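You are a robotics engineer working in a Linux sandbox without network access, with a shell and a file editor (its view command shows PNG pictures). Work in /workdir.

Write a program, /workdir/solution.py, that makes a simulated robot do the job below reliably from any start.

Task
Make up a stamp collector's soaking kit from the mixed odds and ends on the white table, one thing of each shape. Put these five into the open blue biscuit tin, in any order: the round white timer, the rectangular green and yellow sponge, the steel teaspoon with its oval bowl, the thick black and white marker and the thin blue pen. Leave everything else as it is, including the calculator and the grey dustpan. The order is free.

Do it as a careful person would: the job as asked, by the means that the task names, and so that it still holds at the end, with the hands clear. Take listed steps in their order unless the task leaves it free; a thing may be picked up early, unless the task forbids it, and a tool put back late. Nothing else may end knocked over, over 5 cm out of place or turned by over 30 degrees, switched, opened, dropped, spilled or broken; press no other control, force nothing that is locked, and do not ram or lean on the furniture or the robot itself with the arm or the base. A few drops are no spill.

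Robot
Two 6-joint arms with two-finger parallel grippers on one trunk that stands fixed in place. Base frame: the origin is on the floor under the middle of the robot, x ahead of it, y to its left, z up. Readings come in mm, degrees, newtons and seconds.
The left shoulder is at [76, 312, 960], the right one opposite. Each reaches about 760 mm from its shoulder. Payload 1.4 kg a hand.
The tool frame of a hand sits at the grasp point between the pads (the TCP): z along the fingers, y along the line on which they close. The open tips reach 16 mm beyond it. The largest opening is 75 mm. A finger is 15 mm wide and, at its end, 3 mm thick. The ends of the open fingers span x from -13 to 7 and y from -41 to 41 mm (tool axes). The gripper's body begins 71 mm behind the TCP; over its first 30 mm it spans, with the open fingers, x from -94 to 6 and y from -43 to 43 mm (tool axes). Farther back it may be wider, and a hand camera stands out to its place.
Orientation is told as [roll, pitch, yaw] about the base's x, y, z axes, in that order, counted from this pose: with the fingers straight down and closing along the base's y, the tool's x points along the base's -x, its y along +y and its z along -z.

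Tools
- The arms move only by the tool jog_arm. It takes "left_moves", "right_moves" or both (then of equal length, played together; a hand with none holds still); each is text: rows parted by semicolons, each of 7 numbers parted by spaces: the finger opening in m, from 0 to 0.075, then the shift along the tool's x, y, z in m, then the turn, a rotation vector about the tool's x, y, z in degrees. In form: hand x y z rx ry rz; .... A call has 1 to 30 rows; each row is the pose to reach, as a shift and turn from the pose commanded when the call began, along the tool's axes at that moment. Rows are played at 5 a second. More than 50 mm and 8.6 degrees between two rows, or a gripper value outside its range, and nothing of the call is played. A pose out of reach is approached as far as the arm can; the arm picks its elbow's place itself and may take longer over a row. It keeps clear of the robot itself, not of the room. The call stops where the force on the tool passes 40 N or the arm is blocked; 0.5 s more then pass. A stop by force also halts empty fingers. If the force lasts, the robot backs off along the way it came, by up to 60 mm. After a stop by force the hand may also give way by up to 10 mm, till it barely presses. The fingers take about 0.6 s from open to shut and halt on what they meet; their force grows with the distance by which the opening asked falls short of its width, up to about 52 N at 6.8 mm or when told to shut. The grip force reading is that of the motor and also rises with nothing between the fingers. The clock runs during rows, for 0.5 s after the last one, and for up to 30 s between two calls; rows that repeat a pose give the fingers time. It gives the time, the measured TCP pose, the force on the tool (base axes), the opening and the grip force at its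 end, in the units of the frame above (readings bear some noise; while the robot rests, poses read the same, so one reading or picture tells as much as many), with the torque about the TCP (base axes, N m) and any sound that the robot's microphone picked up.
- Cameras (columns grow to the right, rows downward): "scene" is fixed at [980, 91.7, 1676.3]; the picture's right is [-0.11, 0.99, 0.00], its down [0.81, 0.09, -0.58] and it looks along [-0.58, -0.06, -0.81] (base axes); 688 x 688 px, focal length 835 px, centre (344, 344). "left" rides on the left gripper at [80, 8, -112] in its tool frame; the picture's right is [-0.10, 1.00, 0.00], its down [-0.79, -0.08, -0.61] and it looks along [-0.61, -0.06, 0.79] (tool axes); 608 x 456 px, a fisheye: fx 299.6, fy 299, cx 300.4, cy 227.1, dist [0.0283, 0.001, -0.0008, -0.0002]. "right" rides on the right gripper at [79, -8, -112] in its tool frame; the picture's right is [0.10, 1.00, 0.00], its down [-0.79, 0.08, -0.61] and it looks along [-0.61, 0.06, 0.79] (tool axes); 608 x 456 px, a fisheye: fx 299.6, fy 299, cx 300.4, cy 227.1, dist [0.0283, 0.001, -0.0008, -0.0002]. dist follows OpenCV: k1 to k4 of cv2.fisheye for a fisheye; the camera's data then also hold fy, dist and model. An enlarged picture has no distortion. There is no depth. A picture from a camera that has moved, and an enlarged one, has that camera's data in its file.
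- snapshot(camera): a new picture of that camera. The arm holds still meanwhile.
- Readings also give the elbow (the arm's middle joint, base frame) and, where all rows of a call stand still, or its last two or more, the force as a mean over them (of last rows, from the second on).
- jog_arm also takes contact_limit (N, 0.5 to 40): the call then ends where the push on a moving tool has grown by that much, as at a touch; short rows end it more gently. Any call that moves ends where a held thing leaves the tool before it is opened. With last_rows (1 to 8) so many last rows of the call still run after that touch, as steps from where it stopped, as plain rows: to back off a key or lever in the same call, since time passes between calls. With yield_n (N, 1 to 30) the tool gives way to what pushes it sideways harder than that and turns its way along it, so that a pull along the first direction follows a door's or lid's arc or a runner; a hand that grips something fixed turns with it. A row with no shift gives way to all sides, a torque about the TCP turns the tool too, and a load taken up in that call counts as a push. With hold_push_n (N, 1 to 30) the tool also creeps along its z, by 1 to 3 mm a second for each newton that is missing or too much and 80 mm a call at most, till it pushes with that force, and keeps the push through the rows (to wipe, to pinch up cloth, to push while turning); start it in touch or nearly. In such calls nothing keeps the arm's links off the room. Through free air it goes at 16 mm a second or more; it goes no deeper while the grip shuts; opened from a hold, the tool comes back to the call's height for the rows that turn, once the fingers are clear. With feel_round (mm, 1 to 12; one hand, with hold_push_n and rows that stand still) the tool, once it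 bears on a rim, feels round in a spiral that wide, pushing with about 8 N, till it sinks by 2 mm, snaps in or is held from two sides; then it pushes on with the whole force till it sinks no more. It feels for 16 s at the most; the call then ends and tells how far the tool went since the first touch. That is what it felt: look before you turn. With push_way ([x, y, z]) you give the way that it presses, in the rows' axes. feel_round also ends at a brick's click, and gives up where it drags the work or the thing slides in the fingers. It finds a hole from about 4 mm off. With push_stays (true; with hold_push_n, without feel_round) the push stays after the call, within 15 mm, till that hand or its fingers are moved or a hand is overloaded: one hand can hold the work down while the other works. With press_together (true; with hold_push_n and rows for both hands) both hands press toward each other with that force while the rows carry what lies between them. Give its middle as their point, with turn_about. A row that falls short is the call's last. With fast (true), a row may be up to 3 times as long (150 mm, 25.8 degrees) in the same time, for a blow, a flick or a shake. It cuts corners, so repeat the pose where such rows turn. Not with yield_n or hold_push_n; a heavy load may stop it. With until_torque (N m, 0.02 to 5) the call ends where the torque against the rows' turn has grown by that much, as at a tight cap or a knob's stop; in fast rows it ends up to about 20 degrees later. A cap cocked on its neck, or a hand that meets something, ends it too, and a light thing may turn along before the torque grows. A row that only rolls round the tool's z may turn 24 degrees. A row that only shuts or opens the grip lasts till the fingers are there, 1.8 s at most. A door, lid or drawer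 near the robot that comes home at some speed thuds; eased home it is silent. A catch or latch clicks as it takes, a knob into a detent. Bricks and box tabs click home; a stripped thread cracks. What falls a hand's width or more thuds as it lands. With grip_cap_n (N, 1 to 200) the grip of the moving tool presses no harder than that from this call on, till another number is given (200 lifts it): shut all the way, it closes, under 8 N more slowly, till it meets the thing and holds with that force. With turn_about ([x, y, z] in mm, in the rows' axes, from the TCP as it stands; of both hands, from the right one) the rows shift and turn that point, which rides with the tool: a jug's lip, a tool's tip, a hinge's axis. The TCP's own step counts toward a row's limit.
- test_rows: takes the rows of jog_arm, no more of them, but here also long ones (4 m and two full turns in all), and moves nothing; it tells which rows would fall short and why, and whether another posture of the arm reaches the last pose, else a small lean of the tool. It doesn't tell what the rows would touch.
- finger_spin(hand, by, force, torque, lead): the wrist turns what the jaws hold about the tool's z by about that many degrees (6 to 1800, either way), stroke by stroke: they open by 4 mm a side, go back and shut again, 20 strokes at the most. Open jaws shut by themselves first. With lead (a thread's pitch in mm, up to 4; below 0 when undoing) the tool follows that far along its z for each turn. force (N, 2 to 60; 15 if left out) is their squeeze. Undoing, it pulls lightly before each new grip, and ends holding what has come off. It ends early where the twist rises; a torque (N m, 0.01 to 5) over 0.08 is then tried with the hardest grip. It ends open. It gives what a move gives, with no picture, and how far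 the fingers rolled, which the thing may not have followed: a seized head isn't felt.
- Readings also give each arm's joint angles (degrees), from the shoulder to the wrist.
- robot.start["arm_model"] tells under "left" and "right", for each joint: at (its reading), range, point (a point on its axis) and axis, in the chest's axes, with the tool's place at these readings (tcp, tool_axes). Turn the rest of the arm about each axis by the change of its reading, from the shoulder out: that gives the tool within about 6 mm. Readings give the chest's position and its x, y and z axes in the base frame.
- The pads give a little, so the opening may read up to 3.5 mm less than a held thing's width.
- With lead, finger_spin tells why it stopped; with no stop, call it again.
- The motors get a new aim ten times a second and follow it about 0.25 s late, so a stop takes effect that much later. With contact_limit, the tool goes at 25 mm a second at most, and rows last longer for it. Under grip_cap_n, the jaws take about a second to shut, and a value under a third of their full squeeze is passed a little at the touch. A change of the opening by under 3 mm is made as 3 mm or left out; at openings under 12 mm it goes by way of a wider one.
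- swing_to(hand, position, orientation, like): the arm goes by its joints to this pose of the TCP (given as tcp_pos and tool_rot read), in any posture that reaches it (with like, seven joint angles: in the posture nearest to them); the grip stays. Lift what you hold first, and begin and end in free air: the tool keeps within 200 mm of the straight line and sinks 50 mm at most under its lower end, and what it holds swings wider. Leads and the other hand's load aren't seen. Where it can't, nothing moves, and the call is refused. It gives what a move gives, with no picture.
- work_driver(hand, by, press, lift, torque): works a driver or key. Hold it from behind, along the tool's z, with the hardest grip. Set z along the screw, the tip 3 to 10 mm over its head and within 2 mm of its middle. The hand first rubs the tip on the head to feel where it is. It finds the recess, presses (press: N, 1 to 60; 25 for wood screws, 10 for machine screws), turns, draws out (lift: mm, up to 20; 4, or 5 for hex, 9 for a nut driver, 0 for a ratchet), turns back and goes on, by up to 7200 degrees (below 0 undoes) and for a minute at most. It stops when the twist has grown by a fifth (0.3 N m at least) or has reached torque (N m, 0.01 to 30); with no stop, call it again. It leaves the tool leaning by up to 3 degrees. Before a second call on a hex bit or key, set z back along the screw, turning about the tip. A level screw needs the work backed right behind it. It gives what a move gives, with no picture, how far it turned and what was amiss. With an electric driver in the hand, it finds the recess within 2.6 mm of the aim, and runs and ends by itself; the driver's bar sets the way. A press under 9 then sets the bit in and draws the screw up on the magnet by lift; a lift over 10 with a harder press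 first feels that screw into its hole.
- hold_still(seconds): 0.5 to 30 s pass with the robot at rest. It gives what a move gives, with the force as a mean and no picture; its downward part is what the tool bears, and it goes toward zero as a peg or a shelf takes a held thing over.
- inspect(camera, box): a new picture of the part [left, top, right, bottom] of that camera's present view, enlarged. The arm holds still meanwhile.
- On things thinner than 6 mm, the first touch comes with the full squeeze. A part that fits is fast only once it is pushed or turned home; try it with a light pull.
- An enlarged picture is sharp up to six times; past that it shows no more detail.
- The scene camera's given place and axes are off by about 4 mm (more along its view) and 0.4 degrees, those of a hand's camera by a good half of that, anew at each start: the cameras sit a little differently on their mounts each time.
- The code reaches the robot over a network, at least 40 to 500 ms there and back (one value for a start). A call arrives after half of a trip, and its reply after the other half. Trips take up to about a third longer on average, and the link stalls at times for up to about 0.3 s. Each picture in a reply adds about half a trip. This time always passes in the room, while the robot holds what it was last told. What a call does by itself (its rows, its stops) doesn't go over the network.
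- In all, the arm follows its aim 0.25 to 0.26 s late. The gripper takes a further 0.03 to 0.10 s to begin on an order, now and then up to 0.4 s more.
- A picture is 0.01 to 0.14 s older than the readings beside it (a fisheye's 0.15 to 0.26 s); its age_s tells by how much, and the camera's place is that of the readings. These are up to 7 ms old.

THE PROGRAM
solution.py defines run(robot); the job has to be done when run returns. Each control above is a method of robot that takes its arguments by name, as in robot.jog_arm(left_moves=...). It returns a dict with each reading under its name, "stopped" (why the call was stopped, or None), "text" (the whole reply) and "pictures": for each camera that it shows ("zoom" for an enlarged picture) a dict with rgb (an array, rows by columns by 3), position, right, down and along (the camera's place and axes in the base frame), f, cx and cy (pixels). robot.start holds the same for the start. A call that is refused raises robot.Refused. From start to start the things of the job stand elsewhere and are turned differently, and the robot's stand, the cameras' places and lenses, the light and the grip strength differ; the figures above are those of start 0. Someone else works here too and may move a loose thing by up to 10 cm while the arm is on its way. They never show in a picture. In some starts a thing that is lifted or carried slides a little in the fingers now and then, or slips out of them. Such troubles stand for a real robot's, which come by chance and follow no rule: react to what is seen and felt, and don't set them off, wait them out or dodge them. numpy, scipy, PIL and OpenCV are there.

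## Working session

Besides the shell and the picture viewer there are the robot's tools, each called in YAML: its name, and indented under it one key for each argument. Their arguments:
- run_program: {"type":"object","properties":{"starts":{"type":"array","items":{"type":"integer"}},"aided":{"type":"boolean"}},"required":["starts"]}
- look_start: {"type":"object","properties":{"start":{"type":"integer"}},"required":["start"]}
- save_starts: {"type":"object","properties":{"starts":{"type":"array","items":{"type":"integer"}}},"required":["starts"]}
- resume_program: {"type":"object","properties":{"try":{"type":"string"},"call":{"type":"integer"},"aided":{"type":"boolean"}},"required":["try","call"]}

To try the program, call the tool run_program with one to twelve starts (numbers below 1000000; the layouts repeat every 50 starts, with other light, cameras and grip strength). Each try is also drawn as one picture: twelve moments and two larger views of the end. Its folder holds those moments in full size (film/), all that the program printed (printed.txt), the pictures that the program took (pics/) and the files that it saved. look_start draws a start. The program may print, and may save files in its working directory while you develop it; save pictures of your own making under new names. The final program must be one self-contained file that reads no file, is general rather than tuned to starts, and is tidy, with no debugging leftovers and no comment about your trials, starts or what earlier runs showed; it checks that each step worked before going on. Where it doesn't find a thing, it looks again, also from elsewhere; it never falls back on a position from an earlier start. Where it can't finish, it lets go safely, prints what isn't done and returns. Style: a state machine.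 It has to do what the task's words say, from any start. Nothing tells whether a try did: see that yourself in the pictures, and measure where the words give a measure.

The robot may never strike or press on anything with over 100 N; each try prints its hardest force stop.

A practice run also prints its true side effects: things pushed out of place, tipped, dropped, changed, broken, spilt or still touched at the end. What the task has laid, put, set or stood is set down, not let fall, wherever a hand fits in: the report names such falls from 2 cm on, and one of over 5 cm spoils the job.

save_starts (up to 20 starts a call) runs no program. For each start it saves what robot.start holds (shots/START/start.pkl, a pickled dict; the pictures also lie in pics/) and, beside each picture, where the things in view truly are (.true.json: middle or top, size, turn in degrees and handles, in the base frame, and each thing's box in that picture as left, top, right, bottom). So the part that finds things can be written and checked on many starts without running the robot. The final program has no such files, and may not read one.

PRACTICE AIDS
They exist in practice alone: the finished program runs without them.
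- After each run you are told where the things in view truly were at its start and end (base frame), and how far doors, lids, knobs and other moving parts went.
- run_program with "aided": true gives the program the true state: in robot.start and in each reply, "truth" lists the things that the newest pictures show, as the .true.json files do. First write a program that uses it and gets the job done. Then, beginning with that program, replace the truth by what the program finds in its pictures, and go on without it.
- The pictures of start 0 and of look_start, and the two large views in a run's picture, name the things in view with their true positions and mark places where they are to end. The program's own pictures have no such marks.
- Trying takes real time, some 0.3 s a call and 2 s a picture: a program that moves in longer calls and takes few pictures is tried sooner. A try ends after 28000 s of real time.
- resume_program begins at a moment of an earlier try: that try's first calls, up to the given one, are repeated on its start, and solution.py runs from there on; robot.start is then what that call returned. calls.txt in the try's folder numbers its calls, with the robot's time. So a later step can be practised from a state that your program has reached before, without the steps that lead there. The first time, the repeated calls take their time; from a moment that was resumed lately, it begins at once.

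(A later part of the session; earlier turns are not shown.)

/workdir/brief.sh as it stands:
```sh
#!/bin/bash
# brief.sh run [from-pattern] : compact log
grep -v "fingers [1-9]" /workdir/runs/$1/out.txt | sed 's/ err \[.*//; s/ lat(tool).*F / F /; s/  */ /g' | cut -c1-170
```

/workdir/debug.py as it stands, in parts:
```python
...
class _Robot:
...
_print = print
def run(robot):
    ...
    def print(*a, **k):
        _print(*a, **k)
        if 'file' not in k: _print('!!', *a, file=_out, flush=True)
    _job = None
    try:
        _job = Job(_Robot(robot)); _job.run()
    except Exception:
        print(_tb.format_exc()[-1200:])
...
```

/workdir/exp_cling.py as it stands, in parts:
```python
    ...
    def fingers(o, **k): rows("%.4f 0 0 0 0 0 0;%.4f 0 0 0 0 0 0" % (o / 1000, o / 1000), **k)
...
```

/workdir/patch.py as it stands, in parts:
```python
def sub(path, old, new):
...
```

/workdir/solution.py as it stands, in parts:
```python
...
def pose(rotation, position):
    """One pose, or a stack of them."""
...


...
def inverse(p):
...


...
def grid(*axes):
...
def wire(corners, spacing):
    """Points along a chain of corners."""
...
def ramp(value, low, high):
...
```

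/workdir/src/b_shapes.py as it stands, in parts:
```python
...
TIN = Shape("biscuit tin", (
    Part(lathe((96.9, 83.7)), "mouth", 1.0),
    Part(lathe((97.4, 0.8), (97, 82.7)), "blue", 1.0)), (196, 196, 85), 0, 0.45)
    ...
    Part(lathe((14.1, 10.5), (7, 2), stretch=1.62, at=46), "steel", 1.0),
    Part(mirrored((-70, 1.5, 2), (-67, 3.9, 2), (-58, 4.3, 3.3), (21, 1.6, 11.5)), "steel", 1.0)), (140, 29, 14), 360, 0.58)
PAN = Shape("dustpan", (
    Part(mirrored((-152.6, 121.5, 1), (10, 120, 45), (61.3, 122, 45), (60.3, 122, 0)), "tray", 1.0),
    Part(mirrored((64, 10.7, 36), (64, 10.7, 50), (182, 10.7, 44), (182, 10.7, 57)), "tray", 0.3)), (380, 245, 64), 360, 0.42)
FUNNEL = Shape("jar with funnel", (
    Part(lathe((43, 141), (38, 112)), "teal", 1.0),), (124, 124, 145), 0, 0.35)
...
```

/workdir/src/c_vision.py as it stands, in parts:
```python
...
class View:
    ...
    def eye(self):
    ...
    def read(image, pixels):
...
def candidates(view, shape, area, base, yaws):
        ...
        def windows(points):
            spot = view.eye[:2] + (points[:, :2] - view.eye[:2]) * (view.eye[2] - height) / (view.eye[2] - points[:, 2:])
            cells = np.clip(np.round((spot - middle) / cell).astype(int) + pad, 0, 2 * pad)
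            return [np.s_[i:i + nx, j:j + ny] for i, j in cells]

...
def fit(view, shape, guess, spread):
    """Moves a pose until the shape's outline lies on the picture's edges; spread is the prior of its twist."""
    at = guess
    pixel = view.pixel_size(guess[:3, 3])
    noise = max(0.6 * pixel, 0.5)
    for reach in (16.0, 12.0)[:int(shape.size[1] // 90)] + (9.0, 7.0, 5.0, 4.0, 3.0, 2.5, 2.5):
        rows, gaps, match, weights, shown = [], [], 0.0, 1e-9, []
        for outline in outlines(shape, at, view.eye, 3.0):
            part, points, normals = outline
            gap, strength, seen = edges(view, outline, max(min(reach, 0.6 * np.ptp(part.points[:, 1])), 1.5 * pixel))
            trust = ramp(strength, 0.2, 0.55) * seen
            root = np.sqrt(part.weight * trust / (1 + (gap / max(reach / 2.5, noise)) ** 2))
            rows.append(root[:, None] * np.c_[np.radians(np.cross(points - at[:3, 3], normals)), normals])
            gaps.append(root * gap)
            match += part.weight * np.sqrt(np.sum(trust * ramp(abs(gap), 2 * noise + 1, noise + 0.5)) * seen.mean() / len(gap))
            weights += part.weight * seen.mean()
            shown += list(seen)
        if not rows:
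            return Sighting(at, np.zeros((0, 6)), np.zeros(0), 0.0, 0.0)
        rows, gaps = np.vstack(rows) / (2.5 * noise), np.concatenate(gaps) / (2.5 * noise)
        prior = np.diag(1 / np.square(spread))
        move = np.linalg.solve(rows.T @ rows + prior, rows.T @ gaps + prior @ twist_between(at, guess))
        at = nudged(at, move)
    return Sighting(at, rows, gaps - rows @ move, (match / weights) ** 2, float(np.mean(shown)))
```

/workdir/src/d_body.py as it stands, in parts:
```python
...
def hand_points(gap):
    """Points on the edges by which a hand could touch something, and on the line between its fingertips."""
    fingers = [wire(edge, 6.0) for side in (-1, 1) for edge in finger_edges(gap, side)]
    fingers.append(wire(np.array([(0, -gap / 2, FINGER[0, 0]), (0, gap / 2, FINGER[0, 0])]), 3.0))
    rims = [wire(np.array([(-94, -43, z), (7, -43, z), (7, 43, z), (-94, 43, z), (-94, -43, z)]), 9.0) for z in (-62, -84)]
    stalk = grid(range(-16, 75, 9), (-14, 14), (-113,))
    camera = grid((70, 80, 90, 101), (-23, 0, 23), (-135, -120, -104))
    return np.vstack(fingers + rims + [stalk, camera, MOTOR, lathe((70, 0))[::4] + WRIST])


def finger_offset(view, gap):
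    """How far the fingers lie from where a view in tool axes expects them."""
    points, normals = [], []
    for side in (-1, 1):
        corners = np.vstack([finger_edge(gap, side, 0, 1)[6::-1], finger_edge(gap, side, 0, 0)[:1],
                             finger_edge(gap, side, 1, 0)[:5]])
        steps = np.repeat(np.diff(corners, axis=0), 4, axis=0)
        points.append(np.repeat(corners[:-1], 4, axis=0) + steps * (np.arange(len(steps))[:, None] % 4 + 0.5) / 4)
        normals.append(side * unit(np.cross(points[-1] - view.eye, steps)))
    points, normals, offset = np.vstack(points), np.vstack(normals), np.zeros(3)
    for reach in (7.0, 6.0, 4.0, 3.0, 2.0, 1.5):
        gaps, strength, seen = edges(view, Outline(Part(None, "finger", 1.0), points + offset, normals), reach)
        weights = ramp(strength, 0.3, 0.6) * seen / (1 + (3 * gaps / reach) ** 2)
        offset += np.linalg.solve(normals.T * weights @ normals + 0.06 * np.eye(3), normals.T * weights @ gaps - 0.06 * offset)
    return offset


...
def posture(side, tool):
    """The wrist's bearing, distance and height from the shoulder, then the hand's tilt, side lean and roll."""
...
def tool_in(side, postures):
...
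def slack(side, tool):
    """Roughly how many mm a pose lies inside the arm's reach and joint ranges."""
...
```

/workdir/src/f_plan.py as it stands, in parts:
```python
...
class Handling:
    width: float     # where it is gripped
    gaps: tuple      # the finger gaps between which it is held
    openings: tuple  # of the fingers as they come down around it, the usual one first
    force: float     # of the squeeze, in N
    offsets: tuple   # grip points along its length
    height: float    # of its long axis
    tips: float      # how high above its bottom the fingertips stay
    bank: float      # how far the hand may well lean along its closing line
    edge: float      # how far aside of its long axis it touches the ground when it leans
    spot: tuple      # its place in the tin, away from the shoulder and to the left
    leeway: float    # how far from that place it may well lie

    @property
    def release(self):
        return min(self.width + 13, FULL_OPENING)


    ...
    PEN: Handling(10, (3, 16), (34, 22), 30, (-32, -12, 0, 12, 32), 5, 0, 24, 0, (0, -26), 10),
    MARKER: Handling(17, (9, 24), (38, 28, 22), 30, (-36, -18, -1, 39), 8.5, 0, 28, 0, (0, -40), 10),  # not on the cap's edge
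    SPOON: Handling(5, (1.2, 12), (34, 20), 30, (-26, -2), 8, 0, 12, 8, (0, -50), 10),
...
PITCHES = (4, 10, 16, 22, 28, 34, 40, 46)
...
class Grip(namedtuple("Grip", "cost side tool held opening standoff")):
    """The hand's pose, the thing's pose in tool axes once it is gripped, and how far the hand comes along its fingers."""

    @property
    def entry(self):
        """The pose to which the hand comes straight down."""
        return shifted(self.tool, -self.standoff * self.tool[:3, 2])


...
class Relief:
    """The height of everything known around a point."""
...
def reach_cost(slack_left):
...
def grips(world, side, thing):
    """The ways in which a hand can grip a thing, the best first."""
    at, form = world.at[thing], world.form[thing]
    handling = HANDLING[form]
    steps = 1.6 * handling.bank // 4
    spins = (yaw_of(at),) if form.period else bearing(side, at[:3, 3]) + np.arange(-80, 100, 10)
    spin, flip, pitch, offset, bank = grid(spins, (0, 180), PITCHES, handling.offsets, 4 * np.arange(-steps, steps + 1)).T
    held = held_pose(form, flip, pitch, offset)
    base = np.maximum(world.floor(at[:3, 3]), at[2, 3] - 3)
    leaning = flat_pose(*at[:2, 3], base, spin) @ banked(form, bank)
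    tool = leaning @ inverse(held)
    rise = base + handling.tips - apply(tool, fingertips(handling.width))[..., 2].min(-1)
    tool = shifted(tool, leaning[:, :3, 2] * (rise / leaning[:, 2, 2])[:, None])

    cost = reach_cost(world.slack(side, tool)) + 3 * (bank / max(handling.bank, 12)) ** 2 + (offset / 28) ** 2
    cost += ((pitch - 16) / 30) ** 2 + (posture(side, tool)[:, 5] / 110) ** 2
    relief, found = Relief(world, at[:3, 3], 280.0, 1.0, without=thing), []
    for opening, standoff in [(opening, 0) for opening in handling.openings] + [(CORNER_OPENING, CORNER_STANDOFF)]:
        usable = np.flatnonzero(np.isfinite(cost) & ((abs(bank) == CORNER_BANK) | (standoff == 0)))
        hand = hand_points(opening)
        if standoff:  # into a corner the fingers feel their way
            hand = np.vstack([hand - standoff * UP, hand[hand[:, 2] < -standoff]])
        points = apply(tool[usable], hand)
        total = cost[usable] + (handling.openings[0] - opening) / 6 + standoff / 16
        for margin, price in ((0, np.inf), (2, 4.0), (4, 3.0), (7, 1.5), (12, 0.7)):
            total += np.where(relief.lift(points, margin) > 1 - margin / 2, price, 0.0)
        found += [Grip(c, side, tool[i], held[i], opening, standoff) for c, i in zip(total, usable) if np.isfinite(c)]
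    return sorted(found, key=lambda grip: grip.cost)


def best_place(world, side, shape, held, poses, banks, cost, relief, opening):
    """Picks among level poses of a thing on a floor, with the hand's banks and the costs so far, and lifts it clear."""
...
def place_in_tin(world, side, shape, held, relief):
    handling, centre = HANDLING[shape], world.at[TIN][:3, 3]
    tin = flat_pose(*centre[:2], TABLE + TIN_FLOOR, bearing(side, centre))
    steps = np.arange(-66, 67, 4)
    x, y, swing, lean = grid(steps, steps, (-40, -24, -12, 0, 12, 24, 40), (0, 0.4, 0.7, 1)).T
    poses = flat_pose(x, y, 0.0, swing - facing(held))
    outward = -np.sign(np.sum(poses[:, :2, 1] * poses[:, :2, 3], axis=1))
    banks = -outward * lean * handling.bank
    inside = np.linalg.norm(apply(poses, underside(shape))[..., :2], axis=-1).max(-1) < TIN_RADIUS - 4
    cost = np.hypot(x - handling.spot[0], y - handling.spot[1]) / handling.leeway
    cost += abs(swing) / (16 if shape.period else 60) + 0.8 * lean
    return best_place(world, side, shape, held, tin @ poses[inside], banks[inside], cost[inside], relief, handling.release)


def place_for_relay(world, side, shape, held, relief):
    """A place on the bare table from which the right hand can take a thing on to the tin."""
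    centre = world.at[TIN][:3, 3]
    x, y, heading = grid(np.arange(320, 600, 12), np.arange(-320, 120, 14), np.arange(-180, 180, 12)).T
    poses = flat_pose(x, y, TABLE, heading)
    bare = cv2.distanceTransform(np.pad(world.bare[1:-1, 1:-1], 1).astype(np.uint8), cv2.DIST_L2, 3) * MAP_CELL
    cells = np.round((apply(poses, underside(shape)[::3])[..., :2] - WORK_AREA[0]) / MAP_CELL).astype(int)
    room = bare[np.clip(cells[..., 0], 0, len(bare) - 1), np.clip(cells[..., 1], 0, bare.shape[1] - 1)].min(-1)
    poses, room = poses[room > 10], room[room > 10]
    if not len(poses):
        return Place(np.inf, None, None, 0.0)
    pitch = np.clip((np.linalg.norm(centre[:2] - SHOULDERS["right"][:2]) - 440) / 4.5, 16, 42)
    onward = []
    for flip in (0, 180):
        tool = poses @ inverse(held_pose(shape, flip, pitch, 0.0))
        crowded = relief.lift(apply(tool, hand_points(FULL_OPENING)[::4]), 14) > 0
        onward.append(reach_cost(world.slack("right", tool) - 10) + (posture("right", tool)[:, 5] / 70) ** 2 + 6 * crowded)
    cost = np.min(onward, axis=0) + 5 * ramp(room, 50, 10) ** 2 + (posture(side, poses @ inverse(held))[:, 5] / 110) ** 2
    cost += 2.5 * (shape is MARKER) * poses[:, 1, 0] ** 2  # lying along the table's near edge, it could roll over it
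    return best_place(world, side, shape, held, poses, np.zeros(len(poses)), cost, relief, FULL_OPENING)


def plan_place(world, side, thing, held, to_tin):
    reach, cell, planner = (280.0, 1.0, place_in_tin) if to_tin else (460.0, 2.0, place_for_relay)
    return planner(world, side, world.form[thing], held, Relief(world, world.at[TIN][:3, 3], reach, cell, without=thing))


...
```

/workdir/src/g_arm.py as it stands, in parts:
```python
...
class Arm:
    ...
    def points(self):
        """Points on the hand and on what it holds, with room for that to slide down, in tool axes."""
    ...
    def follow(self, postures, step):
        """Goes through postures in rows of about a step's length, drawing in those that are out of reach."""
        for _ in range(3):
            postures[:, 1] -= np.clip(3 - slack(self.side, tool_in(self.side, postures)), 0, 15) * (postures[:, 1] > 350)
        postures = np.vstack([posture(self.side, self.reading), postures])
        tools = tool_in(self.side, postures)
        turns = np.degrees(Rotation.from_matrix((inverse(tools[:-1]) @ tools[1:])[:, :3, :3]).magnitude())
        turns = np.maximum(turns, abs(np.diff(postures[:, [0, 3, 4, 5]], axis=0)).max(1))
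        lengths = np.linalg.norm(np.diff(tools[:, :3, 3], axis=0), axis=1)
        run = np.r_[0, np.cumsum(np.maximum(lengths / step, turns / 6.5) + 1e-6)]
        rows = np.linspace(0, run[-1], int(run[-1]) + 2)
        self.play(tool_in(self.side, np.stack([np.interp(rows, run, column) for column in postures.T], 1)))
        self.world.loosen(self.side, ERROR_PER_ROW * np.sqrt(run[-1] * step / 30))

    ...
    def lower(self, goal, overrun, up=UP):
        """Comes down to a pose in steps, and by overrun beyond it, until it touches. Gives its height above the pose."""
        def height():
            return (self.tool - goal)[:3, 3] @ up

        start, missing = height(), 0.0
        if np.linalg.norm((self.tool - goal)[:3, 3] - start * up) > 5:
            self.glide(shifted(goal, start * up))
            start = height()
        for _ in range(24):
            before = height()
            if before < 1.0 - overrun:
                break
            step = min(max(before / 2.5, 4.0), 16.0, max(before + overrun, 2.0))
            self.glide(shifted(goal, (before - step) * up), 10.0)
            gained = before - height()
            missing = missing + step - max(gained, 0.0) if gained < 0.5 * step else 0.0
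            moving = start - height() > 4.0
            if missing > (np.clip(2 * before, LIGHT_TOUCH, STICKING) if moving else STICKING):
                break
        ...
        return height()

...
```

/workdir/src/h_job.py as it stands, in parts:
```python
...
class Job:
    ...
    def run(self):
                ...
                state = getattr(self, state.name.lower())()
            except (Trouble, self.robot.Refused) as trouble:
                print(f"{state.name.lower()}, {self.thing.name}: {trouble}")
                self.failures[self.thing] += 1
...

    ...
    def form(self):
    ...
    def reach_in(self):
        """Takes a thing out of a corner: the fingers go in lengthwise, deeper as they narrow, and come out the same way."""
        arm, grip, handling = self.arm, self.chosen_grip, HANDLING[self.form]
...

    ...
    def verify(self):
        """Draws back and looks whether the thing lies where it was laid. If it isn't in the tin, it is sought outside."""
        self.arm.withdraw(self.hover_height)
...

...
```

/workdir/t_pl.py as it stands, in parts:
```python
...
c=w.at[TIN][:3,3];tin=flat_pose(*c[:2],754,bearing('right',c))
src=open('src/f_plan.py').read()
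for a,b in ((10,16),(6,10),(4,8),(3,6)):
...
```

```bash
cd /workdir && cat > p_tidy.py <<'EOF'
from patch import sub
sub('b_shapes.py', '''(21, 1.6, 11.5)), "steel", 1.0)), (140, 29, 14), 360, 0.58)''', '''(21, 1.6, 11.5)), "steel", 1.0)),
    (140, 29, 14), 360, 0.58)''')
sub('b_shapes.py', '''(182, 10.7, 57)), "tray", 0.3)), (380, 245, 64), 360, 0.42)''', '''(182, 10.7, 57)), "tray", 0.3)),
    (380, 245, 64), 360, 0.42)''')
sub('c_vision.py', '''            spot = view.eye[:2] + (points[:, :2] - view.eye[:2]) * (view.eye[2] - height) / (view.eye[2] - points[:, 2:])
''', '''            rays = points - view.eye
            spot = view.eye[:2] + rays[:, :2] * (height - view.eye[2]) / rays[:, 2:]
''')
sub('c_vision.py', '''            match += part.weight * np.sqrt(np.sum(trust * ramp(abs(gap), 2 * noise + 1, noise + 0.5)) * seen.mean() / len(gap))
''', '''            on_edge = trust * ramp(abs(gap), 2 * noise + 1, noise + 0.5)
            match += part.weight * np.sqrt(on_edge.mean() * seen.mean())
''')
sub('d_body.py', '''    rims = [wire(np.array([(-94, -43, z), (7, -43, z), (7, 43, z), (-94, 43, z), (-94, -43, z)]), 9.0) for z in (-62, -84)]
''', '''    rims = [wire(np.array([(-94, -43, z), (7, -43, z), (7, 43, z), (-94, 43, z), (-94, -43, z)]), 9.0)
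            for z in (-62, -84)]
''')
sub('d_body.py', '''        offset += np.linalg.solve(normals.T * weights @ normals + 0.06 * np.eye(3), normals.T * weights @ gaps - 0.06 * offset)
''', '''        weighted = normals.T * weights
        offset += np.linalg.solve(weighted @ normals + 0.06 * np.eye(3), weighted @ gaps - 0.06 * offset)
''')
sub('f_plan.py', '''(0, -40), 10),  # not on the cap's edge''', '''(0, -40), 10),''')
sub('f_plan.py', '''    offsets: tuple   # grip points along its length
''', '''    offsets: tuple   # grip points along its length, clear of steps such as a cap's edge
''')
sub('f_plan.py', '''    """The hand's pose, the thing's pose in tool axes once it is gripped, and how far the hand comes along its fingers."""
''', '''    """The hand's pose, the gripped thing's pose in tool axes, and how far the hand comes in along its fingers."""
''')
sub('f_plan.py', '''    spin, flip, pitch, offset, bank = grid(spins, (0, 180), PITCHES, handling.offsets, 4 * np.arange(-steps, steps + 1)).T
''', '''    banks = 4 * np.arange(-steps, steps + 1)
    spin, flip, pitch, offset, bank = grid(spins, (0, 180), PITCHES, handling.offsets, banks).T
''')
sub('f_plan.py', '''    return best_place(world, side, shape, held, tin @ poses[inside], banks[inside], cost[inside], relief, handling.release)
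''', '''    poses, banks, cost = tin @ poses[inside], banks[inside], cost[inside]
    return best_place(world, side, shape, held, poses, banks, cost, relief, handling.release)
''')
sub('f_plan.py', '''        onward.append(reach_cost(world.slack("right", tool) - 10) + (posture("right", tool)[:, 5] / 70) ** 2 + 6 * crowded)
    cost = np.min(onward, axis=0) + 5 * ramp(room, 50, 10) ** 2 + (posture(side, poses @ inverse(held))[:, 5] / 110) ** 2
''', '''        roll = posture("right", tool)[:, 5]
        onward.append(reach_cost(world.slack("right", tool) - 10) + (roll / 70) ** 2 + 6 * crowded)
    roll = posture(side, poses @ inverse(held))[:, 5]
    cost = np.min(onward, axis=0) + 5 * ramp(room, 50, 10) ** 2 + (roll / 110) ** 2
''')
sub('f_plan.py', '''    return planner(world, side, world.form[thing], held, Relief(world, world.at[TIN][:3, 3], reach, cell, without=thing))
''', '''    relief = Relief(world, world.at[TIN][:3, 3], reach, cell, without=thing)
    return planner(world, side, world.form[thing], held, relief)
''')
sub('g_arm.py', '''            postures[:, 1] -= np.clip(3 - slack(self.side, tool_in(self.side, postures)), 0, 15) * (postures[:, 1] > 350)
''', '''            beyond = np.clip(3 - slack(self.side, tool_in(self.side, postures)), 0, 15)
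            postures[:, 1] -= beyond * (postures[:, 1] > 350)
''')
sub('g_arm.py', '''"""Comes down to a pose in steps, and by overrun beyond it, until it touches. Gives its height above the pose."""''',
 '''"""Comes down in steps to a pose, and by overrun beyond it, until it touches. Gives the height that is left."""''')
sub('h_job.py', '''"""Takes a thing out of a corner: the fingers go in lengthwise, deeper as they narrow, and come out the same way."""''',
 '''"""Takes a thing out of a corner: the fingers go in lengthwise, deeper as they narrow, and out the same way."""''')
sub('h_job.py', '''"""Draws back and looks whether the thing lies where it was laid. If it isn't in the tin, it is sought outside."""''',
 '''"""Draws back and looks whether the thing lies where it was laid. If not in the tin, it is sought outside."""''')
sub('h_job.py', '''            except (Trouble, self.robot.Refused) as trouble:
''', '''            except Exception as trouble:  # a failed step, a refused call or a fault: the hand draws back in any case
''')
EOF
python3 p_tidy.py && cat > build.sh <<'EOF'
#!/bin/bash
cd /workdir
python3 - "$1" <<'PY'
import glob, sys, ast
text = "\n\n\n".join(open(f).read().strip("\n") for f in sorted(glob.glob("src/[a-z]_*.py"))) + "\n"
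if sys.argv[1] != "final":
    text += open("debug.py").read()
ast.parse(text)
open("solution.py", "w").write(text)
PY
EOF
python3 - <<'EOF'
s=open('/workdir/debug.py').read()
if 'EXC ' not in s:
    s=s.replace("""        if 'file' not in k: _print('!!', *a, file=_out, flush=True)
""","""        if 'file' not in k: _print('!!', *a, file=_out, flush=True)
        import sys as _sys
        e = _sys.exc_info()[1]
        if e is not None and not isinstance(e, Trouble): _print('EXC ', _tb.format_exc()[-1200:], file=_out, flush=True); _print('EXC', repr(e))
""")
    open('/workdir/debug.py','w').write(s)
EOF
./build.sh final; awk 'length > 120' solution.py | wc -l
python3 - <<'EOF'
import ast,collections
t=ast.parse(open('/workdir/solution.py').read())
defs=[];uses=collections.Counter()
for n in ast.walk(t):
    if isinstance(n,(ast.FunctionDef,ast.ClassDef)): defs.append(n.name)
    if isinstance(n,ast.Name):
        if isinstance(n.ctx,ast.Load): uses[n.id]+=1
        else: defs.append(n.id)
    if isinstance(n,ast.Attribute):
        if isinstance(n.ctx,ast.Load): uses[n.attr]+=1
        else: defs.append(n.attr)
    if isinstance(n,ast.arg): defs.append(n.arg)
    if isinstance(n,ast.alias): defs.append((n.asname or n.name))
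print(sorted({d for d in defs if not uses[d]}))
EOF
./build.sh; python3 test_plan.py 3 17 2>&1 | tail -20
```

```text
0
['_', '__init__', 'aim', 'approach', 'carry', 'choose', 'give_up', 'reach_in', 'recover', 'report', 'set_down', 'shed', 'survey', 'verify']
 3 r559 | tea R0>1 f1(2,-42,0)b-5 | pen R0>1 f0(-2,-14,0)b0 | spo R3>2 f11(2,30,0)b12 | mar L2 R0>3 f12(2,-38,0)b0 | tim L0 R0>1 f0(2,30,30)b0 28s
17 r581 | tea R0>1 f1(-2,-42,0)b-5 | pen R1>1 f0(-2,-18,0)b-10 | spo L0 R0>2 f6(-2,26,0)b5 | mar L2 R0>3 f12(-2,-38,0)b0 | tim L0 R0>1 f0(2,26,30)b0 36s
```

run_program:
  starts: [125,126,127,128,150,151,152,153,154,156,157,167]
  aided: true

```text
start 125: the program ran to its end; ended at 417 s after 319 calls; force stops 0; side effects: none; picture: runs/033_start125/film.png
truly, at the start (base frame, mm): kitchen timer middle [559.0, 230.0, 771.0], turned -90.0 degrees; biscuit tin top [581.0, -108.0, 754.0], turned -170.0 degrees; sponge middle [542.0, 125.0, 770.0]; marker pen middle [619.0, 170.0, 763.0], turned -90.0 degrees; teaspoon middle [360.0, -161.0, 757.0], turned 146.0 degrees; pen middle [465.0, -328.0, 755.0], turned -84.0 degrees; biscuit tin middle [581.0, -108.0, 792.0], turned -170.0 degrees; dial middle [559.0, 230.0, 802.0], turned to 0.0 degrees (shut 0.0, open 355.0); funnel middle [677.0, -320.0, 856.0], turned -90.0 degrees
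truly, at the end (base frame, mm): kitchen timer middle [573.0, -79.0, 803.0], turned -88.0 degrees; biscuit tin top [583.0, -111.0, 754.0], turned -170.0 degrees; sponge middle [568.0, -79.0, 770.0]; marker pen middle [600.0, -154.0, 762.0], turned 27.0 degrees; teaspoon middle [585.0, -142.0, 761.0], turned -160.0 degrees; pen middle [575.0, -126.0, 759.0], turned 20.0 degrees
truly, parts that move: dial turns from 0 (shut) to 355 (open) degrees: 0 at the start, 0 to 0 on the way, 0 at the end
All five things are in the tin.

start 126: the program ran to its end; ended at 348 s after 252 calls; force stops 0; side effects: none; picture: runs/033_start126/film.png
truly, at the start (base frame, mm): kitchen timer middle [535.0, 180.0, 771.0], turned -90.0 degrees; biscuit tin top [564.0, -164.0, 754.0], turned -89.0 degrees; sponge middle [518.0, 75.0, 770.0]; marker pen middle [595.0, 120.0, 763.0], turned -90.0 degrees; teaspoon middle [354.0, -150.0, 757.0], turned 115.0 degrees; pen middle [384.0, -303.0, 755.0], turned 100.0 degrees; biscuit tin middle [564.0, -164.0, 792.0], turned -89.0 degrees; dial middle [535.0, 180.0, 802.0], turned to 0.0 degrees (shut 0.0, open 355.0)
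truly, at the end (base frame, mm): kitchen timer middle [564.0, -139.0, 803.0], turned -98.0 degrees; biscuit tin top [567.0, -172.0, 754.0], turned -87.0 degrees; sponge middle [561.0, -139.0, 770.0]; marker pen middle [575.0, -227.0, 762.0], turned 8.0 degrees; teaspoon middle [575.0, -207.0, 761.0], turned 12.0 degrees; pen middle [569.0, -189.0, 759.0], turned -162.0 degrees; funnel middle [677.0, -370.0, 856.0], turned -90.0 degrees
truly, parts that move: dial turns from 0 (shut) to 355 (open) degrees: 0 at the start, 0 to 0 on the way, 0 at the end
All five things are in the tin.

start 127: the program ran to its end; ended at 528 s after 320 calls; force stops 0; side effects: none; picture: runs/033_start127/film.png
truly, at the start (base frame, mm): kitchen timer middle [520.0, 230.0, 771.0], turned -90.0 degrees; biscuit tin top [603.0, -79.0, 754.0], turned -171.0 degrees; sponge middle [503.0, 125.0, 770.0]; marker pen middle [580.0, 170.0, 763.0], turned -90.0 degrees; teaspoon middle [433.0, -88.0, 757.0], turned -77.0 degrees; pen middle [384.0, -309.0, 755.0], turned 52.0 degrees; dial middle [520.0, 230.0, 802.0], turned to 0.0 degrees (shut 0.0, open 355.0); biscuit tin middle [603.0, -79.0, 792.0], turned -171.0 degrees
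truly, at the end (base frame, mm): kitchen timer middle [589.0, -59.0, 803.0], turned -75.0 degrees; biscuit tin top [606.0, -76.0, 754.0], turned -171.0 degrees; sponge middle [596.0, -53.0, 770.0]; marker pen middle [624.0, -109.0, 764.0], turned 19.0 degrees; teaspoon middle [630.0, -130.0, 761.0], turned -159.0 degrees; pen middle [613.0, -94.0, 759.0], turned 13.0 degrees
truly, parts that move: dial turns from 0 (shut) to 355 (open) degrees: 0 at the start, 0 to 0 on the way, 0 at the end
All five things are in the tin.

start 128: the program ran to its end; ended at 482 s after 376 calls; force stops 0; side effects: none; picture: runs/033_start128/film.png
truly, at the start (base frame, mm): kitchen timer middle [536.0, 230.0, 771.0], turned -90.0 degrees; biscuit tin top [564.0, -99.0, 754.0], turned 27.0 degrees; sponge middle [519.0, 125.0, 770.0]; marker pen middle [596.0, 170.0, 763.0], turned -90.0 degrees; teaspoon middle [338.0, -99.0, 757.0], turned 71.0 degrees; pen middle [386.0, -367.0, 755.0], turned 107.0 degrees; biscuit tin middle [564.0, -99.0, 792.0], turned 27.0 degrees; dial middle [536.0, 230.0, 802.0], turned to 0.0 degrees (shut 0.0, open 355.0)
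truly, at the end (base frame, mm): kitchen timer middle [558.0, -69.0, 803.0], turned -88.0 degrees; biscuit tin top [563.0, -100.0, 754.0], turned 27.0 degrees; sponge middle [552.0, -66.0, 770.0]; marker pen middle [579.0, -143.0, 764.0], turned -165.0 degrees; teaspoon middle [564.0, -131.0, 761.0], turned 24.0 degrees; pen middle [565.0, -107.0, 760.0], turned -158.0 degrees
truly, parts that move: dial turns from 0 (shut) to 355 (open) degrees: 0 at the start, 0 to 0.1 on the way, 0.1 at the end
lift, timer: the left arm was stopped: stopped in row 2 (left hand): the held thing left the tool; the commanded pose is now the measured one
lift, timer: the left arm was stopped: stopped in row 2 (left hand): the held thing left the tool; the commanded pose is now the measured one
All five things are in the tin.

start 150: the program ran to its end; ended at 449 s after 278 calls; force stops 0; side effects: none; picture: runs/033_start150/film.png
truly, at the start (base frame, mm): kitchen timer middle [510.0, 280.0, 771.0], turned -90.0 degrees; biscuit tin top [603.0, -73.0, 754.0], turned -7.0 degrees; sponge middle [493.0, 175.0, 770.0]; marker pen middle [570.0, 220.0, 763.0], turned -90.0 degrees; teaspoon middle [418.0, -23.0, 757.0], turned -89.0 degrees; pen middle [396.0, -262.0, 755.0], turned -35.0 degrees; dial middle [510.0, 280.0, 802.0], turned to 0.0 degrees (shut 0.0, open 355.0); biscuit tin middle [603.0, -73.0, 792.0], turned -7.0 degrees
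truly, at the end (base frame, mm): kitchen timer middle [596.0, -50.0, 803.0], turned -77.0 degrees; biscuit tin top [606.0, -80.0, 754.0], turned -7.0 degrees; sponge middle [595.0, -47.0, 770.0]; marker pen middle [608.0, -98.0, 764.0], turned 20.0 degrees; teaspoon middle [627.0, -123.0, 761.0], turned -156.0 degrees; pen middle [609.0, -83.0, 760.0], turned 20.0 degrees
truly, parts that move: dial turns from 0 (shut) to 355 (open) degrees: 0 at the start, 0 to 0 on the way, 0 at the end
All five things are in the tin.

start 151: the program ran to its end; ended at 465 s after 318 calls; force stops 0; side effects: none; picture: runs/033_start151/film.png
truly, at the start (base frame, mm): kitchen timer middle [590.0, 199.0, 771.0], turned -90.0 degrees; biscuit tin top [622.0, -109.0, 754.0], turned -8.0 degrees; sponge middle [573.0, 94.0, 770.0]; marker pen middle [650.0, 139.0, 763.0], turned -90.0 degrees; teaspoon middle [426.0, -134.0, 757.0], turned -94.0 degrees; pen middle [629.0, -389.0, 755.0], turned 176.0 degrees; biscuit tin middle [622.0, -109.0, 792.0], turned -8.0 degrees
truly, at the end (base frame, mm): kitchen timer middle [620.0, -76.0, 803.0], turned -94.0 degrees; biscuit tin top [622.0, -109.0, 754.0], turned -9.0 degrees; sponge middle [613.0, -75.0, 770.0]; marker pen middle [627.0, -130.0, 763.0], turned -172.0 degrees; teaspoon middle [636.0, -148.0, 761.0], turned -164.0 degrees; pen middle [620.0, -113.0, 758.0], turned -170.0 degrees
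truly, parts that move: dial turns from 0 (shut) to 355 (open) degrees: 0 at the start, 0 to 0 on the way, 0 at the end
All five things are in the tin.

start 152: the program ran to its end; ended at 529 s after 326 calls; force stops 0; side effects: none; picture: runs/033_start152/film.png
truly, at the start (base frame, mm): kitchen timer middle [551.0, 230.0, 771.0], turned -90.0 degrees; biscuit tin top [585.0, -114.0, 754.0], turned -17.0 degrees; sponge middle [534.0, 125.0, 770.0]; marker pen middle [611.0, 170.0, 763.0], turned -90.0 degrees; teaspoon middle [350.0, -142.0, 757.0], turned 88.0 degrees; pen middle [413.0, -297.0, 755.0], turned -148.0 degrees; biscuit tin middle [585.0, -114.0, 792.0], turned -17.0 degrees; dial middle [551.0, 230.0, 802.0], turned to 0.0 degrees (shut 0.0, open 355.0)
truly, at the end (base frame, mm): kitchen timer middle [572.0, -89.0, 803.0], turned -86.0 degrees; biscuit tin top [586.0, -114.0, 754.0], turned -17.0 degrees; sponge middle [574.0, -87.0, 770.0]; marker pen middle [596.0, -163.0, 762.0], turned 7.0 degrees; teaspoon middle [575.0, -144.0, 761.0], turned 10.0 degrees; pen middle [592.0, -121.0, 759.0], turned -160.0 degrees
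truly, parts that move: dial turns from 0 (shut) to 355 (open) degrees: 0 at the start, 0 to 0 on the way, 0 at the end
All five things are in the tin.

start 153: the program ran to its end; ended at 400 s after 310 calls; force stops 0; side effects: none; picture: runs/033_start153/film.png
truly, at the start (base frame, mm): kitchen timer middle [534.0, 230.0, 771.0], turned -90.0 degrees; biscuit tin top [594.0, -137.0, 754.0], turned 85.0 degrees; sponge middle [517.0, 125.0, 770.0]; marker pen middle [594.0, 170.0, 763.0], turned -90.0 degrees; teaspoon middle [379.0, -77.0, 757.0], turned -22.0 degrees; pen middle [456.0, -333.0, 755.0], turned -146.0 degrees; biscuit tin middle [594.0, -137.0, 792.0], turned 85.0 degrees; dial middle [534.0, 230.0, 802.0], turned to 0.0 degrees (shut 0.0, open 355.0); funnel middle [677.0, -320.0, 856.0], turned -90.0 degrees
truly, at the end (base frame, mm): kitchen timer middle [580.0, -115.0, 803.0], turned -101.0 degrees; biscuit tin top [595.0, -137.0, 754.0], turned 85.0 degrees; sponge middle [589.0, -109.0, 770.0]; marker pen middle [605.0, -169.0, 764.0], turned 25.0 degrees; teaspoon middle [608.0, -187.0, 761.0], turned 19.0 degrees; pen middle [594.0, -150.0, 759.0], turned -160.0 degrees
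truly, parts that move: dial turns from 0 (shut) to 355 (open) degrees: 0 at the start, 0 to 0 on the way, 0 at the end
lift, teaspoon: the right arm was stopped: stopped in row 2 (right hand): the held thing left the tool; the commanded pose is now the measured one
All five things are in the tin.

start 154: the program ran to its end; ended at 350 s after 240 calls; force stops 0; side effects: none; picture: runs/033_start154/film.png
truly, at the start (base frame, mm): kitchen timer middle [524.0, 180.0, 771.0], turned -90.0 degrees; biscuit tin top [571.0, -156.0, 754.0], turned 70.0 degrees; sponge middle [507.0, 75.0, 770.0]; marker pen middle [584.0, 120.0, 763.0], turned -90.0 degrees; teaspoon middle [395.0, -206.0, 757.0], turned 82.0 degrees; pen middle [391.0, -386.0, 755.0], turned -72.0 degrees; dial middle [524.0, 180.0, 802.0], turned to 0.0 degrees (shut 0.0, open 355.0); biscuit tin middle [571.0, -156.0, 792.0], turned 70.0 degrees; dustpan middle [602.0, 120.0, 782.0], turned 180.0 degrees
truly, at the end (base frame, mm): kitchen timer middle [574.0, -130.0, 803.0], turned -121.0 degrees; biscuit tin top [573.0, -160.0, 754.0], turned 70.0 degrees; sponge middle [568.0, -131.0, 770.0]; marker pen middle [581.0, -183.0, 764.0], turned 23.0 degrees; teaspoon middle [579.0, -206.0, 761.0], turned 15.0 degrees; pen middle [577.0, -170.0, 758.0], turned 21.0 degrees; funnel middle [677.0, -370.0, 856.0], turned -90.0 degrees
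truly, parts that move: dial turns from 0 (shut) to 355 (open) degrees: 0 at the start, 0 to 0 on the way, 0 at the end
All five things are in the tin.

start 156: the program ran to its end; ended at 464 s after 324 calls; force stops 0; side effects: none; picture: runs/033_start156/film.png
truly, at the start (base frame, mm): kitchen timer middle [537.0, 180.0, 771.0], turned -90.0 degrees; biscuit tin top [600.0, -119.0, 754.0], turned 93.0 degrees; sponge middle [520.0, 75.0, 770.0]; marker pen middle [597.0, 120.0, 763.0], turned -90.0 degrees; teaspoon middle [372.0, -230.0, 757.0], turned 128.0 degrees; pen middle [464.0, -321.0, 755.0], turned 94.0 degrees; biscuit tin middle [600.0, -119.0, 792.0], turned 93.0 degrees; dial middle [537.0, 180.0, 802.0], turned to 0.0 degrees (shut 0.0, open 355.0)
truly, at the end (base frame, mm): kitchen timer middle [588.0, -99.0, 803.0], turned -80.0 degrees; biscuit tin top [600.0, -119.0, 754.0], turned 93.0 degrees; sponge middle [588.0, -96.0, 770.0]; marker pen middle [610.0, -145.0, 764.0], turned 13.0 degrees; teaspoon middle [612.0, -164.0, 761.0], turned -160.0 degrees; pen middle [603.0, -131.0, 759.0], turned -167.0 degrees; funnel middle [677.0, -370.0, 856.0], turned -90.0 degrees
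truly, parts that move: dial turns from 0 (shut) to 355 (open) degrees: 0 at the start, 0 to 0 on the way, 0 at the end
All five things are in the tin.

start 157: the program ran to its end; ended at 418 s after 334 calls; force stops 0; side effects: none; picture: runs/033_start157/film.png
truly, at the start (base frame, mm): kitchen timer middle [590.0, 182.0, 771.0], turned -90.0 degrees; biscuit tin top [650.0, -148.0, 754.0], turned -90.0 degrees; sponge middle [573.0, 77.0, 770.0]; marker pen middle [650.0, 122.0, 763.0], turned -90.0 degrees; teaspoon middle [468.0, -155.0, 757.0], turned -165.0 degrees; pen middle [625.0, -403.0, 755.0], turned -16.0 degrees
truly, at the end (base frame, mm): kitchen timer middle [647.0, -124.0, 803.0], turned -117.0 degrees; biscuit tin top [649.0, -147.0, 754.0], turned -90.0 degrees; sponge middle [639.0, -123.0, 770.0]; marker pen middle [655.0, -176.0, 762.0], turned -172.0 degrees; teaspoon middle [663.0, -198.0, 761.0], turned -168.0 degrees; pen middle [650.0, -164.0, 758.0], turned 6.0 degrees
truly, parts that move: dial turns from 0 (shut) to 355 (open) degrees: 0 at the start, 0 to 0 on the way, 0 at the end
All five things are in the tin.

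start 167: the program ran to its end; ended at 444 s after 326 calls; force stops 0; side effects: none; picture: runs/033_start167/film.png
truly, at the start (base frame, mm): kitchen timer middle [546.0, 230.0, 771.0], turned -90.0 degrees; biscuit tin top [606.0, -100.0, 754.0], turned -90.0 degrees; sponge middle [529.0, 125.0, 770.0]; marker pen middle [606.0, 170.0, 763.0], turned -90.0 degrees; teaspoon middle [410.0, -189.0, 757.0], turned -141.0 degrees; pen middle [512.0, -358.0, 755.0], turned 83.0 degrees; biscuit tin middle [606.0, -100.0, 792.0], turned -90.0 degrees; dial middle [546.0, 230.0, 802.0], turned to 0.0 degrees (shut 0.0, open 355.0); funnel middle [677.0, -320.0, 856.0], turned -90.0 degrees
truly, at the end (base frame, mm): kitchen timer middle [601.0, -76.0, 803.0], turned -84.0 degrees; biscuit tin top [605.0, -100.0, 754.0], turned -90.0 degrees; sponge middle [593.0, -75.0, 770.0]; marker pen middle [619.0, -133.0, 764.0], turned 12.0 degrees; teaspoon middle [622.0, -151.0, 761.0], turned -164.0 degrees; pen middle [616.0, -114.0, 759.0], turned 15.0 degrees
truly, parts that move: dial turns from 0 (shut) to 355 (open) degrees: 0 at the start, 0 to 0 on the way, 0 at the end
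All five things are in the tin.
```

```bash
cd /workdir; grep -c EXC runs/033_*/out.txt; grep -h "cpu " runs/033_*/out.txt; grep "standoff 32" runs/033_*/out.txt; grep "place cost" runs/033_*/out.txt | awk '{print $6}' | sort -n | uniq -c | tail -12; ./brief.sh 033_start128 | tail -90
```

```text
runs/033_start125/out.txt:0
runs/033_start126/out.txt:0
runs/033_start127/out.txt:0
runs/033_start128/out.txt:0
runs/033_start150/out.txt:0
runs/033_start151/out.txt:0
runs/033_start152/out.txt:0
runs/033_start153/out.txt:0
runs/033_start154/out.txt:0
runs/033_start156/out.txt:0
runs/033_start157/out.txt:0
runs/033_start167/out.txt:0
cpu 93 s, calls 319
cpu 74 s, calls 252
cpu 89 s, calls 320
cpu 100 s, calls 376
cpu 78 s, calls 278
cpu 81 s, calls 318
cpu 93 s, calls 326
cpu 87 s, calls 310
cpu 72 s, calls 240
cpu 91 s, calls 324
cpu 88 s, calls 334
cpu 92 s, calls 326
     56 0
      6 1
      3 2
      2 3
      3 5
      1 6
      1 7
      5 10
      4 11
      6 12
      1 13
      2 14
 held [-0. -0.4 -0.1 0.6 -0.4 1.6] match 0.86 shown 0.69 n 9 gap 15.6
 look#31 right +bisc0.89/0.5 +spon0.98/0.9 +time0.95/1.0 +pen0.95/0.5 +dust0.69/0.7 +teas0.88/0.4
 place cost 3.2 fall 12 [ 2. -38. 0.] xyz [ 577. -136. 785.] post [23. 2. 4.] slack 32
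[226] SET_DOWN marker
 lower 17/16 16/16 12/16 17/16 15/15 10/9 5/5 3/4 2/4 -0/2 0/2 1/2 -> left 0.6 F [-9.0, -2.1, 3.4] at [ 579. -135. 785.]
[239] VERIFY marker
 look#32 right +bisc0.80/0.6 +spon0.97/0.9 +time0.94/1.0 +mark0.86/0.9 +pen0.73/1.0 +dust0.72/0.5 -teas0.56/0.5
[244] CHOOSE marker
 grip timer left cost 0.0 RELAY xyz [532. 228. 776.] post [16. 0. 0.] slack 71 bank 0 open 75 standoff 0
[245] APPROACH timer
 look#33 left +bisc0.91/0.6 +time0.94/1.0 +dust0.77/0.7
[247] AIM timer
 lower 10/9 4/5 4/4 4/4 0/2 3/2 -> left -1.1 F [-2.5, 0.9, 0.2] at [533. 228. 839.]
 look#34 left +bisc0.91/0.6 +time0.91/1.0 +dust0.80/0.7
[254] GRIP timer
 lower 14/16 16/16 14/14 8/8 4/5 5/4 3/2 -> left -0.3 F [-2.4, 0.4, 2.7] at [531. 229. 776.]
 fingers 0.0 -> 61.1 force 26.6 moved [ 0.1 0.3 -1.1]
[262] LIFT timer
 STOP stopped in row 2 (left hand): the held thing left the tool; the commanded pose is now the measured one | time_s: 339.9 left_tcp_pos: [538.4, 228.2, 876.7] left_tool
!! lift, timer: the left arm was stopped: stopped in row 2 (left hand): the held thing left the tool; the commanded pose is now the measured one
[264] RECOVER timer
 fingers 0.0 -> 11.2 force 0.1 moved [ 0. -1.1 0.2]
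 reloc timer [557. 230. 753.] was None 0.94/1.0 
 look#35 left +bisc0.92/0.7 +mark0.63/0.4 +dust0.79/0.8 +time0.94/1.0 -time*0.68/1.0
[270] CHOOSE timer
 grip timer left cost 0.0 RELAY xyz [556. 230. 776.] post [16. 0. 0.] slack 52 bank 0 open 75 standoff 0
[270] APPROACH timer
 look#36 left +bisc0.91/0.6 +time0.94/1.0 +mark0.84/0.3 +dust0.77/0.7
[273] AIM timer
 lower 9/14 13/10 1/5 4/4 3/4 4/3 -> left -0.5 F [-1.1, -1.1, 1.8] at [555. 230. 840.]
 look#37 left +bisc0.90/0.5 +time0.96/1.0 +dust0.75/0.7
[280] GRIP timer
 lower 16/16 16/16 13/13 8/8 5/4 3/4 3/3 -> left -0.3 F [-1.7, 0.3, 1.6] at [555. 230. 776.]
 fingers 0.0 -> 61.4 force 26.0 moved [-1.4 -0.3 -1.7]
[288] LIFT timer
 STOP stopped in row 2 (left hand): the held thing left the tool; the commanded pose is now the measured one | time_s: 370.3 left_tcp_pos: [559.5, 229.5, 888.9] left_tool
!! lift, timer: the left arm was stopped: stopped in row 2 (left hand): the held thing left the tool; the commanded pose is now the measured one
[290] RECOVER timer
 fingers 0.0 -> 13.8 force 0.1 moved [-0.1 0.6 -0.4]
 reloc timer [551. 218. 753.] was None 0.95/1.0 
 look#38 left +bisc0.92/0.6 -mark0.46/0.3 +dust0.78/0.7 +time0.95/1.0 -time*0.68/1.0
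[295] CHOOSE timer
 grip timer left cost 0.0 RELAY xyz [549. 218. 776.] post [16. 0. 0.] slack 56 bank 0 open 75 standoff 0
[295] APPROACH timer
 look#39 left +bisc0.89/0.7 +time0.97/1.0 +mark0.88/0.5 +dust0.81/0.8
[297] AIM timer
 lower 9/16 16/16 11/13 10/9 6/5 6/4 -> left 0.7 F [0.8, -0.6, 0.9] at [548. 217. 841.]
 look#40 left +bisc0.91/0.6 +time0.96/1.0 +dust0.79/0.7
[304] GRIP timer
 lower 18/16 11/16 14/14 9/9 5/5 5/4 4/3 -> left -1.7 F [-11.5, 1.8, 0.8] at [546. 219. 774.]
 fingers 0.0 -> 61.1 force 27.3 moved [ 0.9 -0.6 -0.1]
[312] LIFT timer
 held [ 0.2 1.5 -0.1 -0.6 0.1 0.7] match 0.86 shown 0.60 n 7 gap 61.1
 look#41 left +bisc0.87/0.7 +mark0.90/0.5 +dust0.99/0.4
[315] CARRY timer
 held [0. 0. 0. 0. 0. 0.] match 0.46 shown 0.76 n 7 gap 61.1
 look#42 left +bisc0.77/0.3 +dust0.98/0.4
 place cost 0.4 fall 0 RELAY xyz [389. -27. 773.] post [ 9. 15. 56.] slack 81
[318] SET_DOWN timer
 lower 15/16 8/12 10/9 8/5 2/4 2/4 -0/4 -> left 0.4 F [4.7, -5.0, 1.8] at [391. -30. 774.]
[327] VERIFY timer
 look#43 left +bisc0.77/0.4 +time0.80/1.0 +dust0.79/0.5
[331] CHOOSE timer
 grip timer right cost 0.0 TIN xyz [392. -28. 773.] post [22. 0. -0.] slack 142 bank 0 open 75 standoff 0
[333] APPROACH timer
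 look#44 right +bisc0.83/0.8 +spon0.78/0.4 +time0.89/1.0 +mark0.80/0.6 +dust0.69/0.8 -teas0.02/0.5
[335] AIM timer
 lower -1/0 11/16 15/16 14/14 9/8 5/4 5/4 1/2 -> left 0.2 F [0.9, -0.1, 1.4] at [393. -29. 837.]
 look#45 right +bisc0.91/0.6 +time0.86/1.0 +dust0.61/0.5
[344] GRIP timer
 lower 15/16 16/16 13/13 8/8 4/4 4/4 5/3 -> left -2.1 F [-4.3, -2.6, 2.6] at [391. -31. 771.]
 fingers 0.0 -> 61.6 force 26.7 moved [ 0.7 0.1 -0.3]
[352] LIFT timer
 held [ 0. 0.4 -0. -2. 0. -1.9] match 0.73 shown 0.58 n 7 gap 61.6
 look#46 right +bisc0.83/0.9 +spon0.76/0.4 +mark0.72/0.6 -teas0.14/0.5
[355] CARRY timer
 held [0. 0. 0. 0. 0. 0.] match 0.68 shown 0.54 n 7 gap 61.6
 look#47 right +bisc0.91/0.4 +spon0.93/0.7 +mark0.77/0.8 +pen0.73/1.0 +dust1.00/0.3 -teas0.15/0.7
 place cost 1.5 fall 0 [ 2. 34. 33.] xyz [548. -70. 807.] post [22. -1. -3.] slack 30
[358] SET_DOWN timer
 lower 16/16 11/13 16/9 -0/4 4/4 3/4 2/4 0/4 -> left -2.5 F [6.1, 2.9, 2.5] at [551. -68. 805.]
[367] VERIFY timer
 look#48 right +bisc0.80/0.6 +spon0.95/0.5 +time0.69/1.0 +mark0.85/0.9 +pen0.97/0.6 +dust0.85/0.4 -teas0.48/0.3
[371] CHOOSE timer
[371] INSPECT timer
 look#49 right +bisc0.88/0.9 +time0.78/0.9 +dust0.83/0.8 -teas0.53/1.0 -spon*0.38/0.7 -spon*0.21/1.0 -time*0.53/1.0 -mark0.23/1.0 -pen0.16/1.0
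 look#50 scene +bisc0.80/1.0 +spon0.86/0.6 +time0.82/1.0 +mark0.87/0.8 +pen0.86/1.0 +dust0.91/0.9 -teas0.52/0.8 -spon*0.18/0.7 -spon*0.28/0.5 -time*0.52/1.0
[376] REPORT timer
!! All five things are in the tin.
cpu 100 s, calls 376
```

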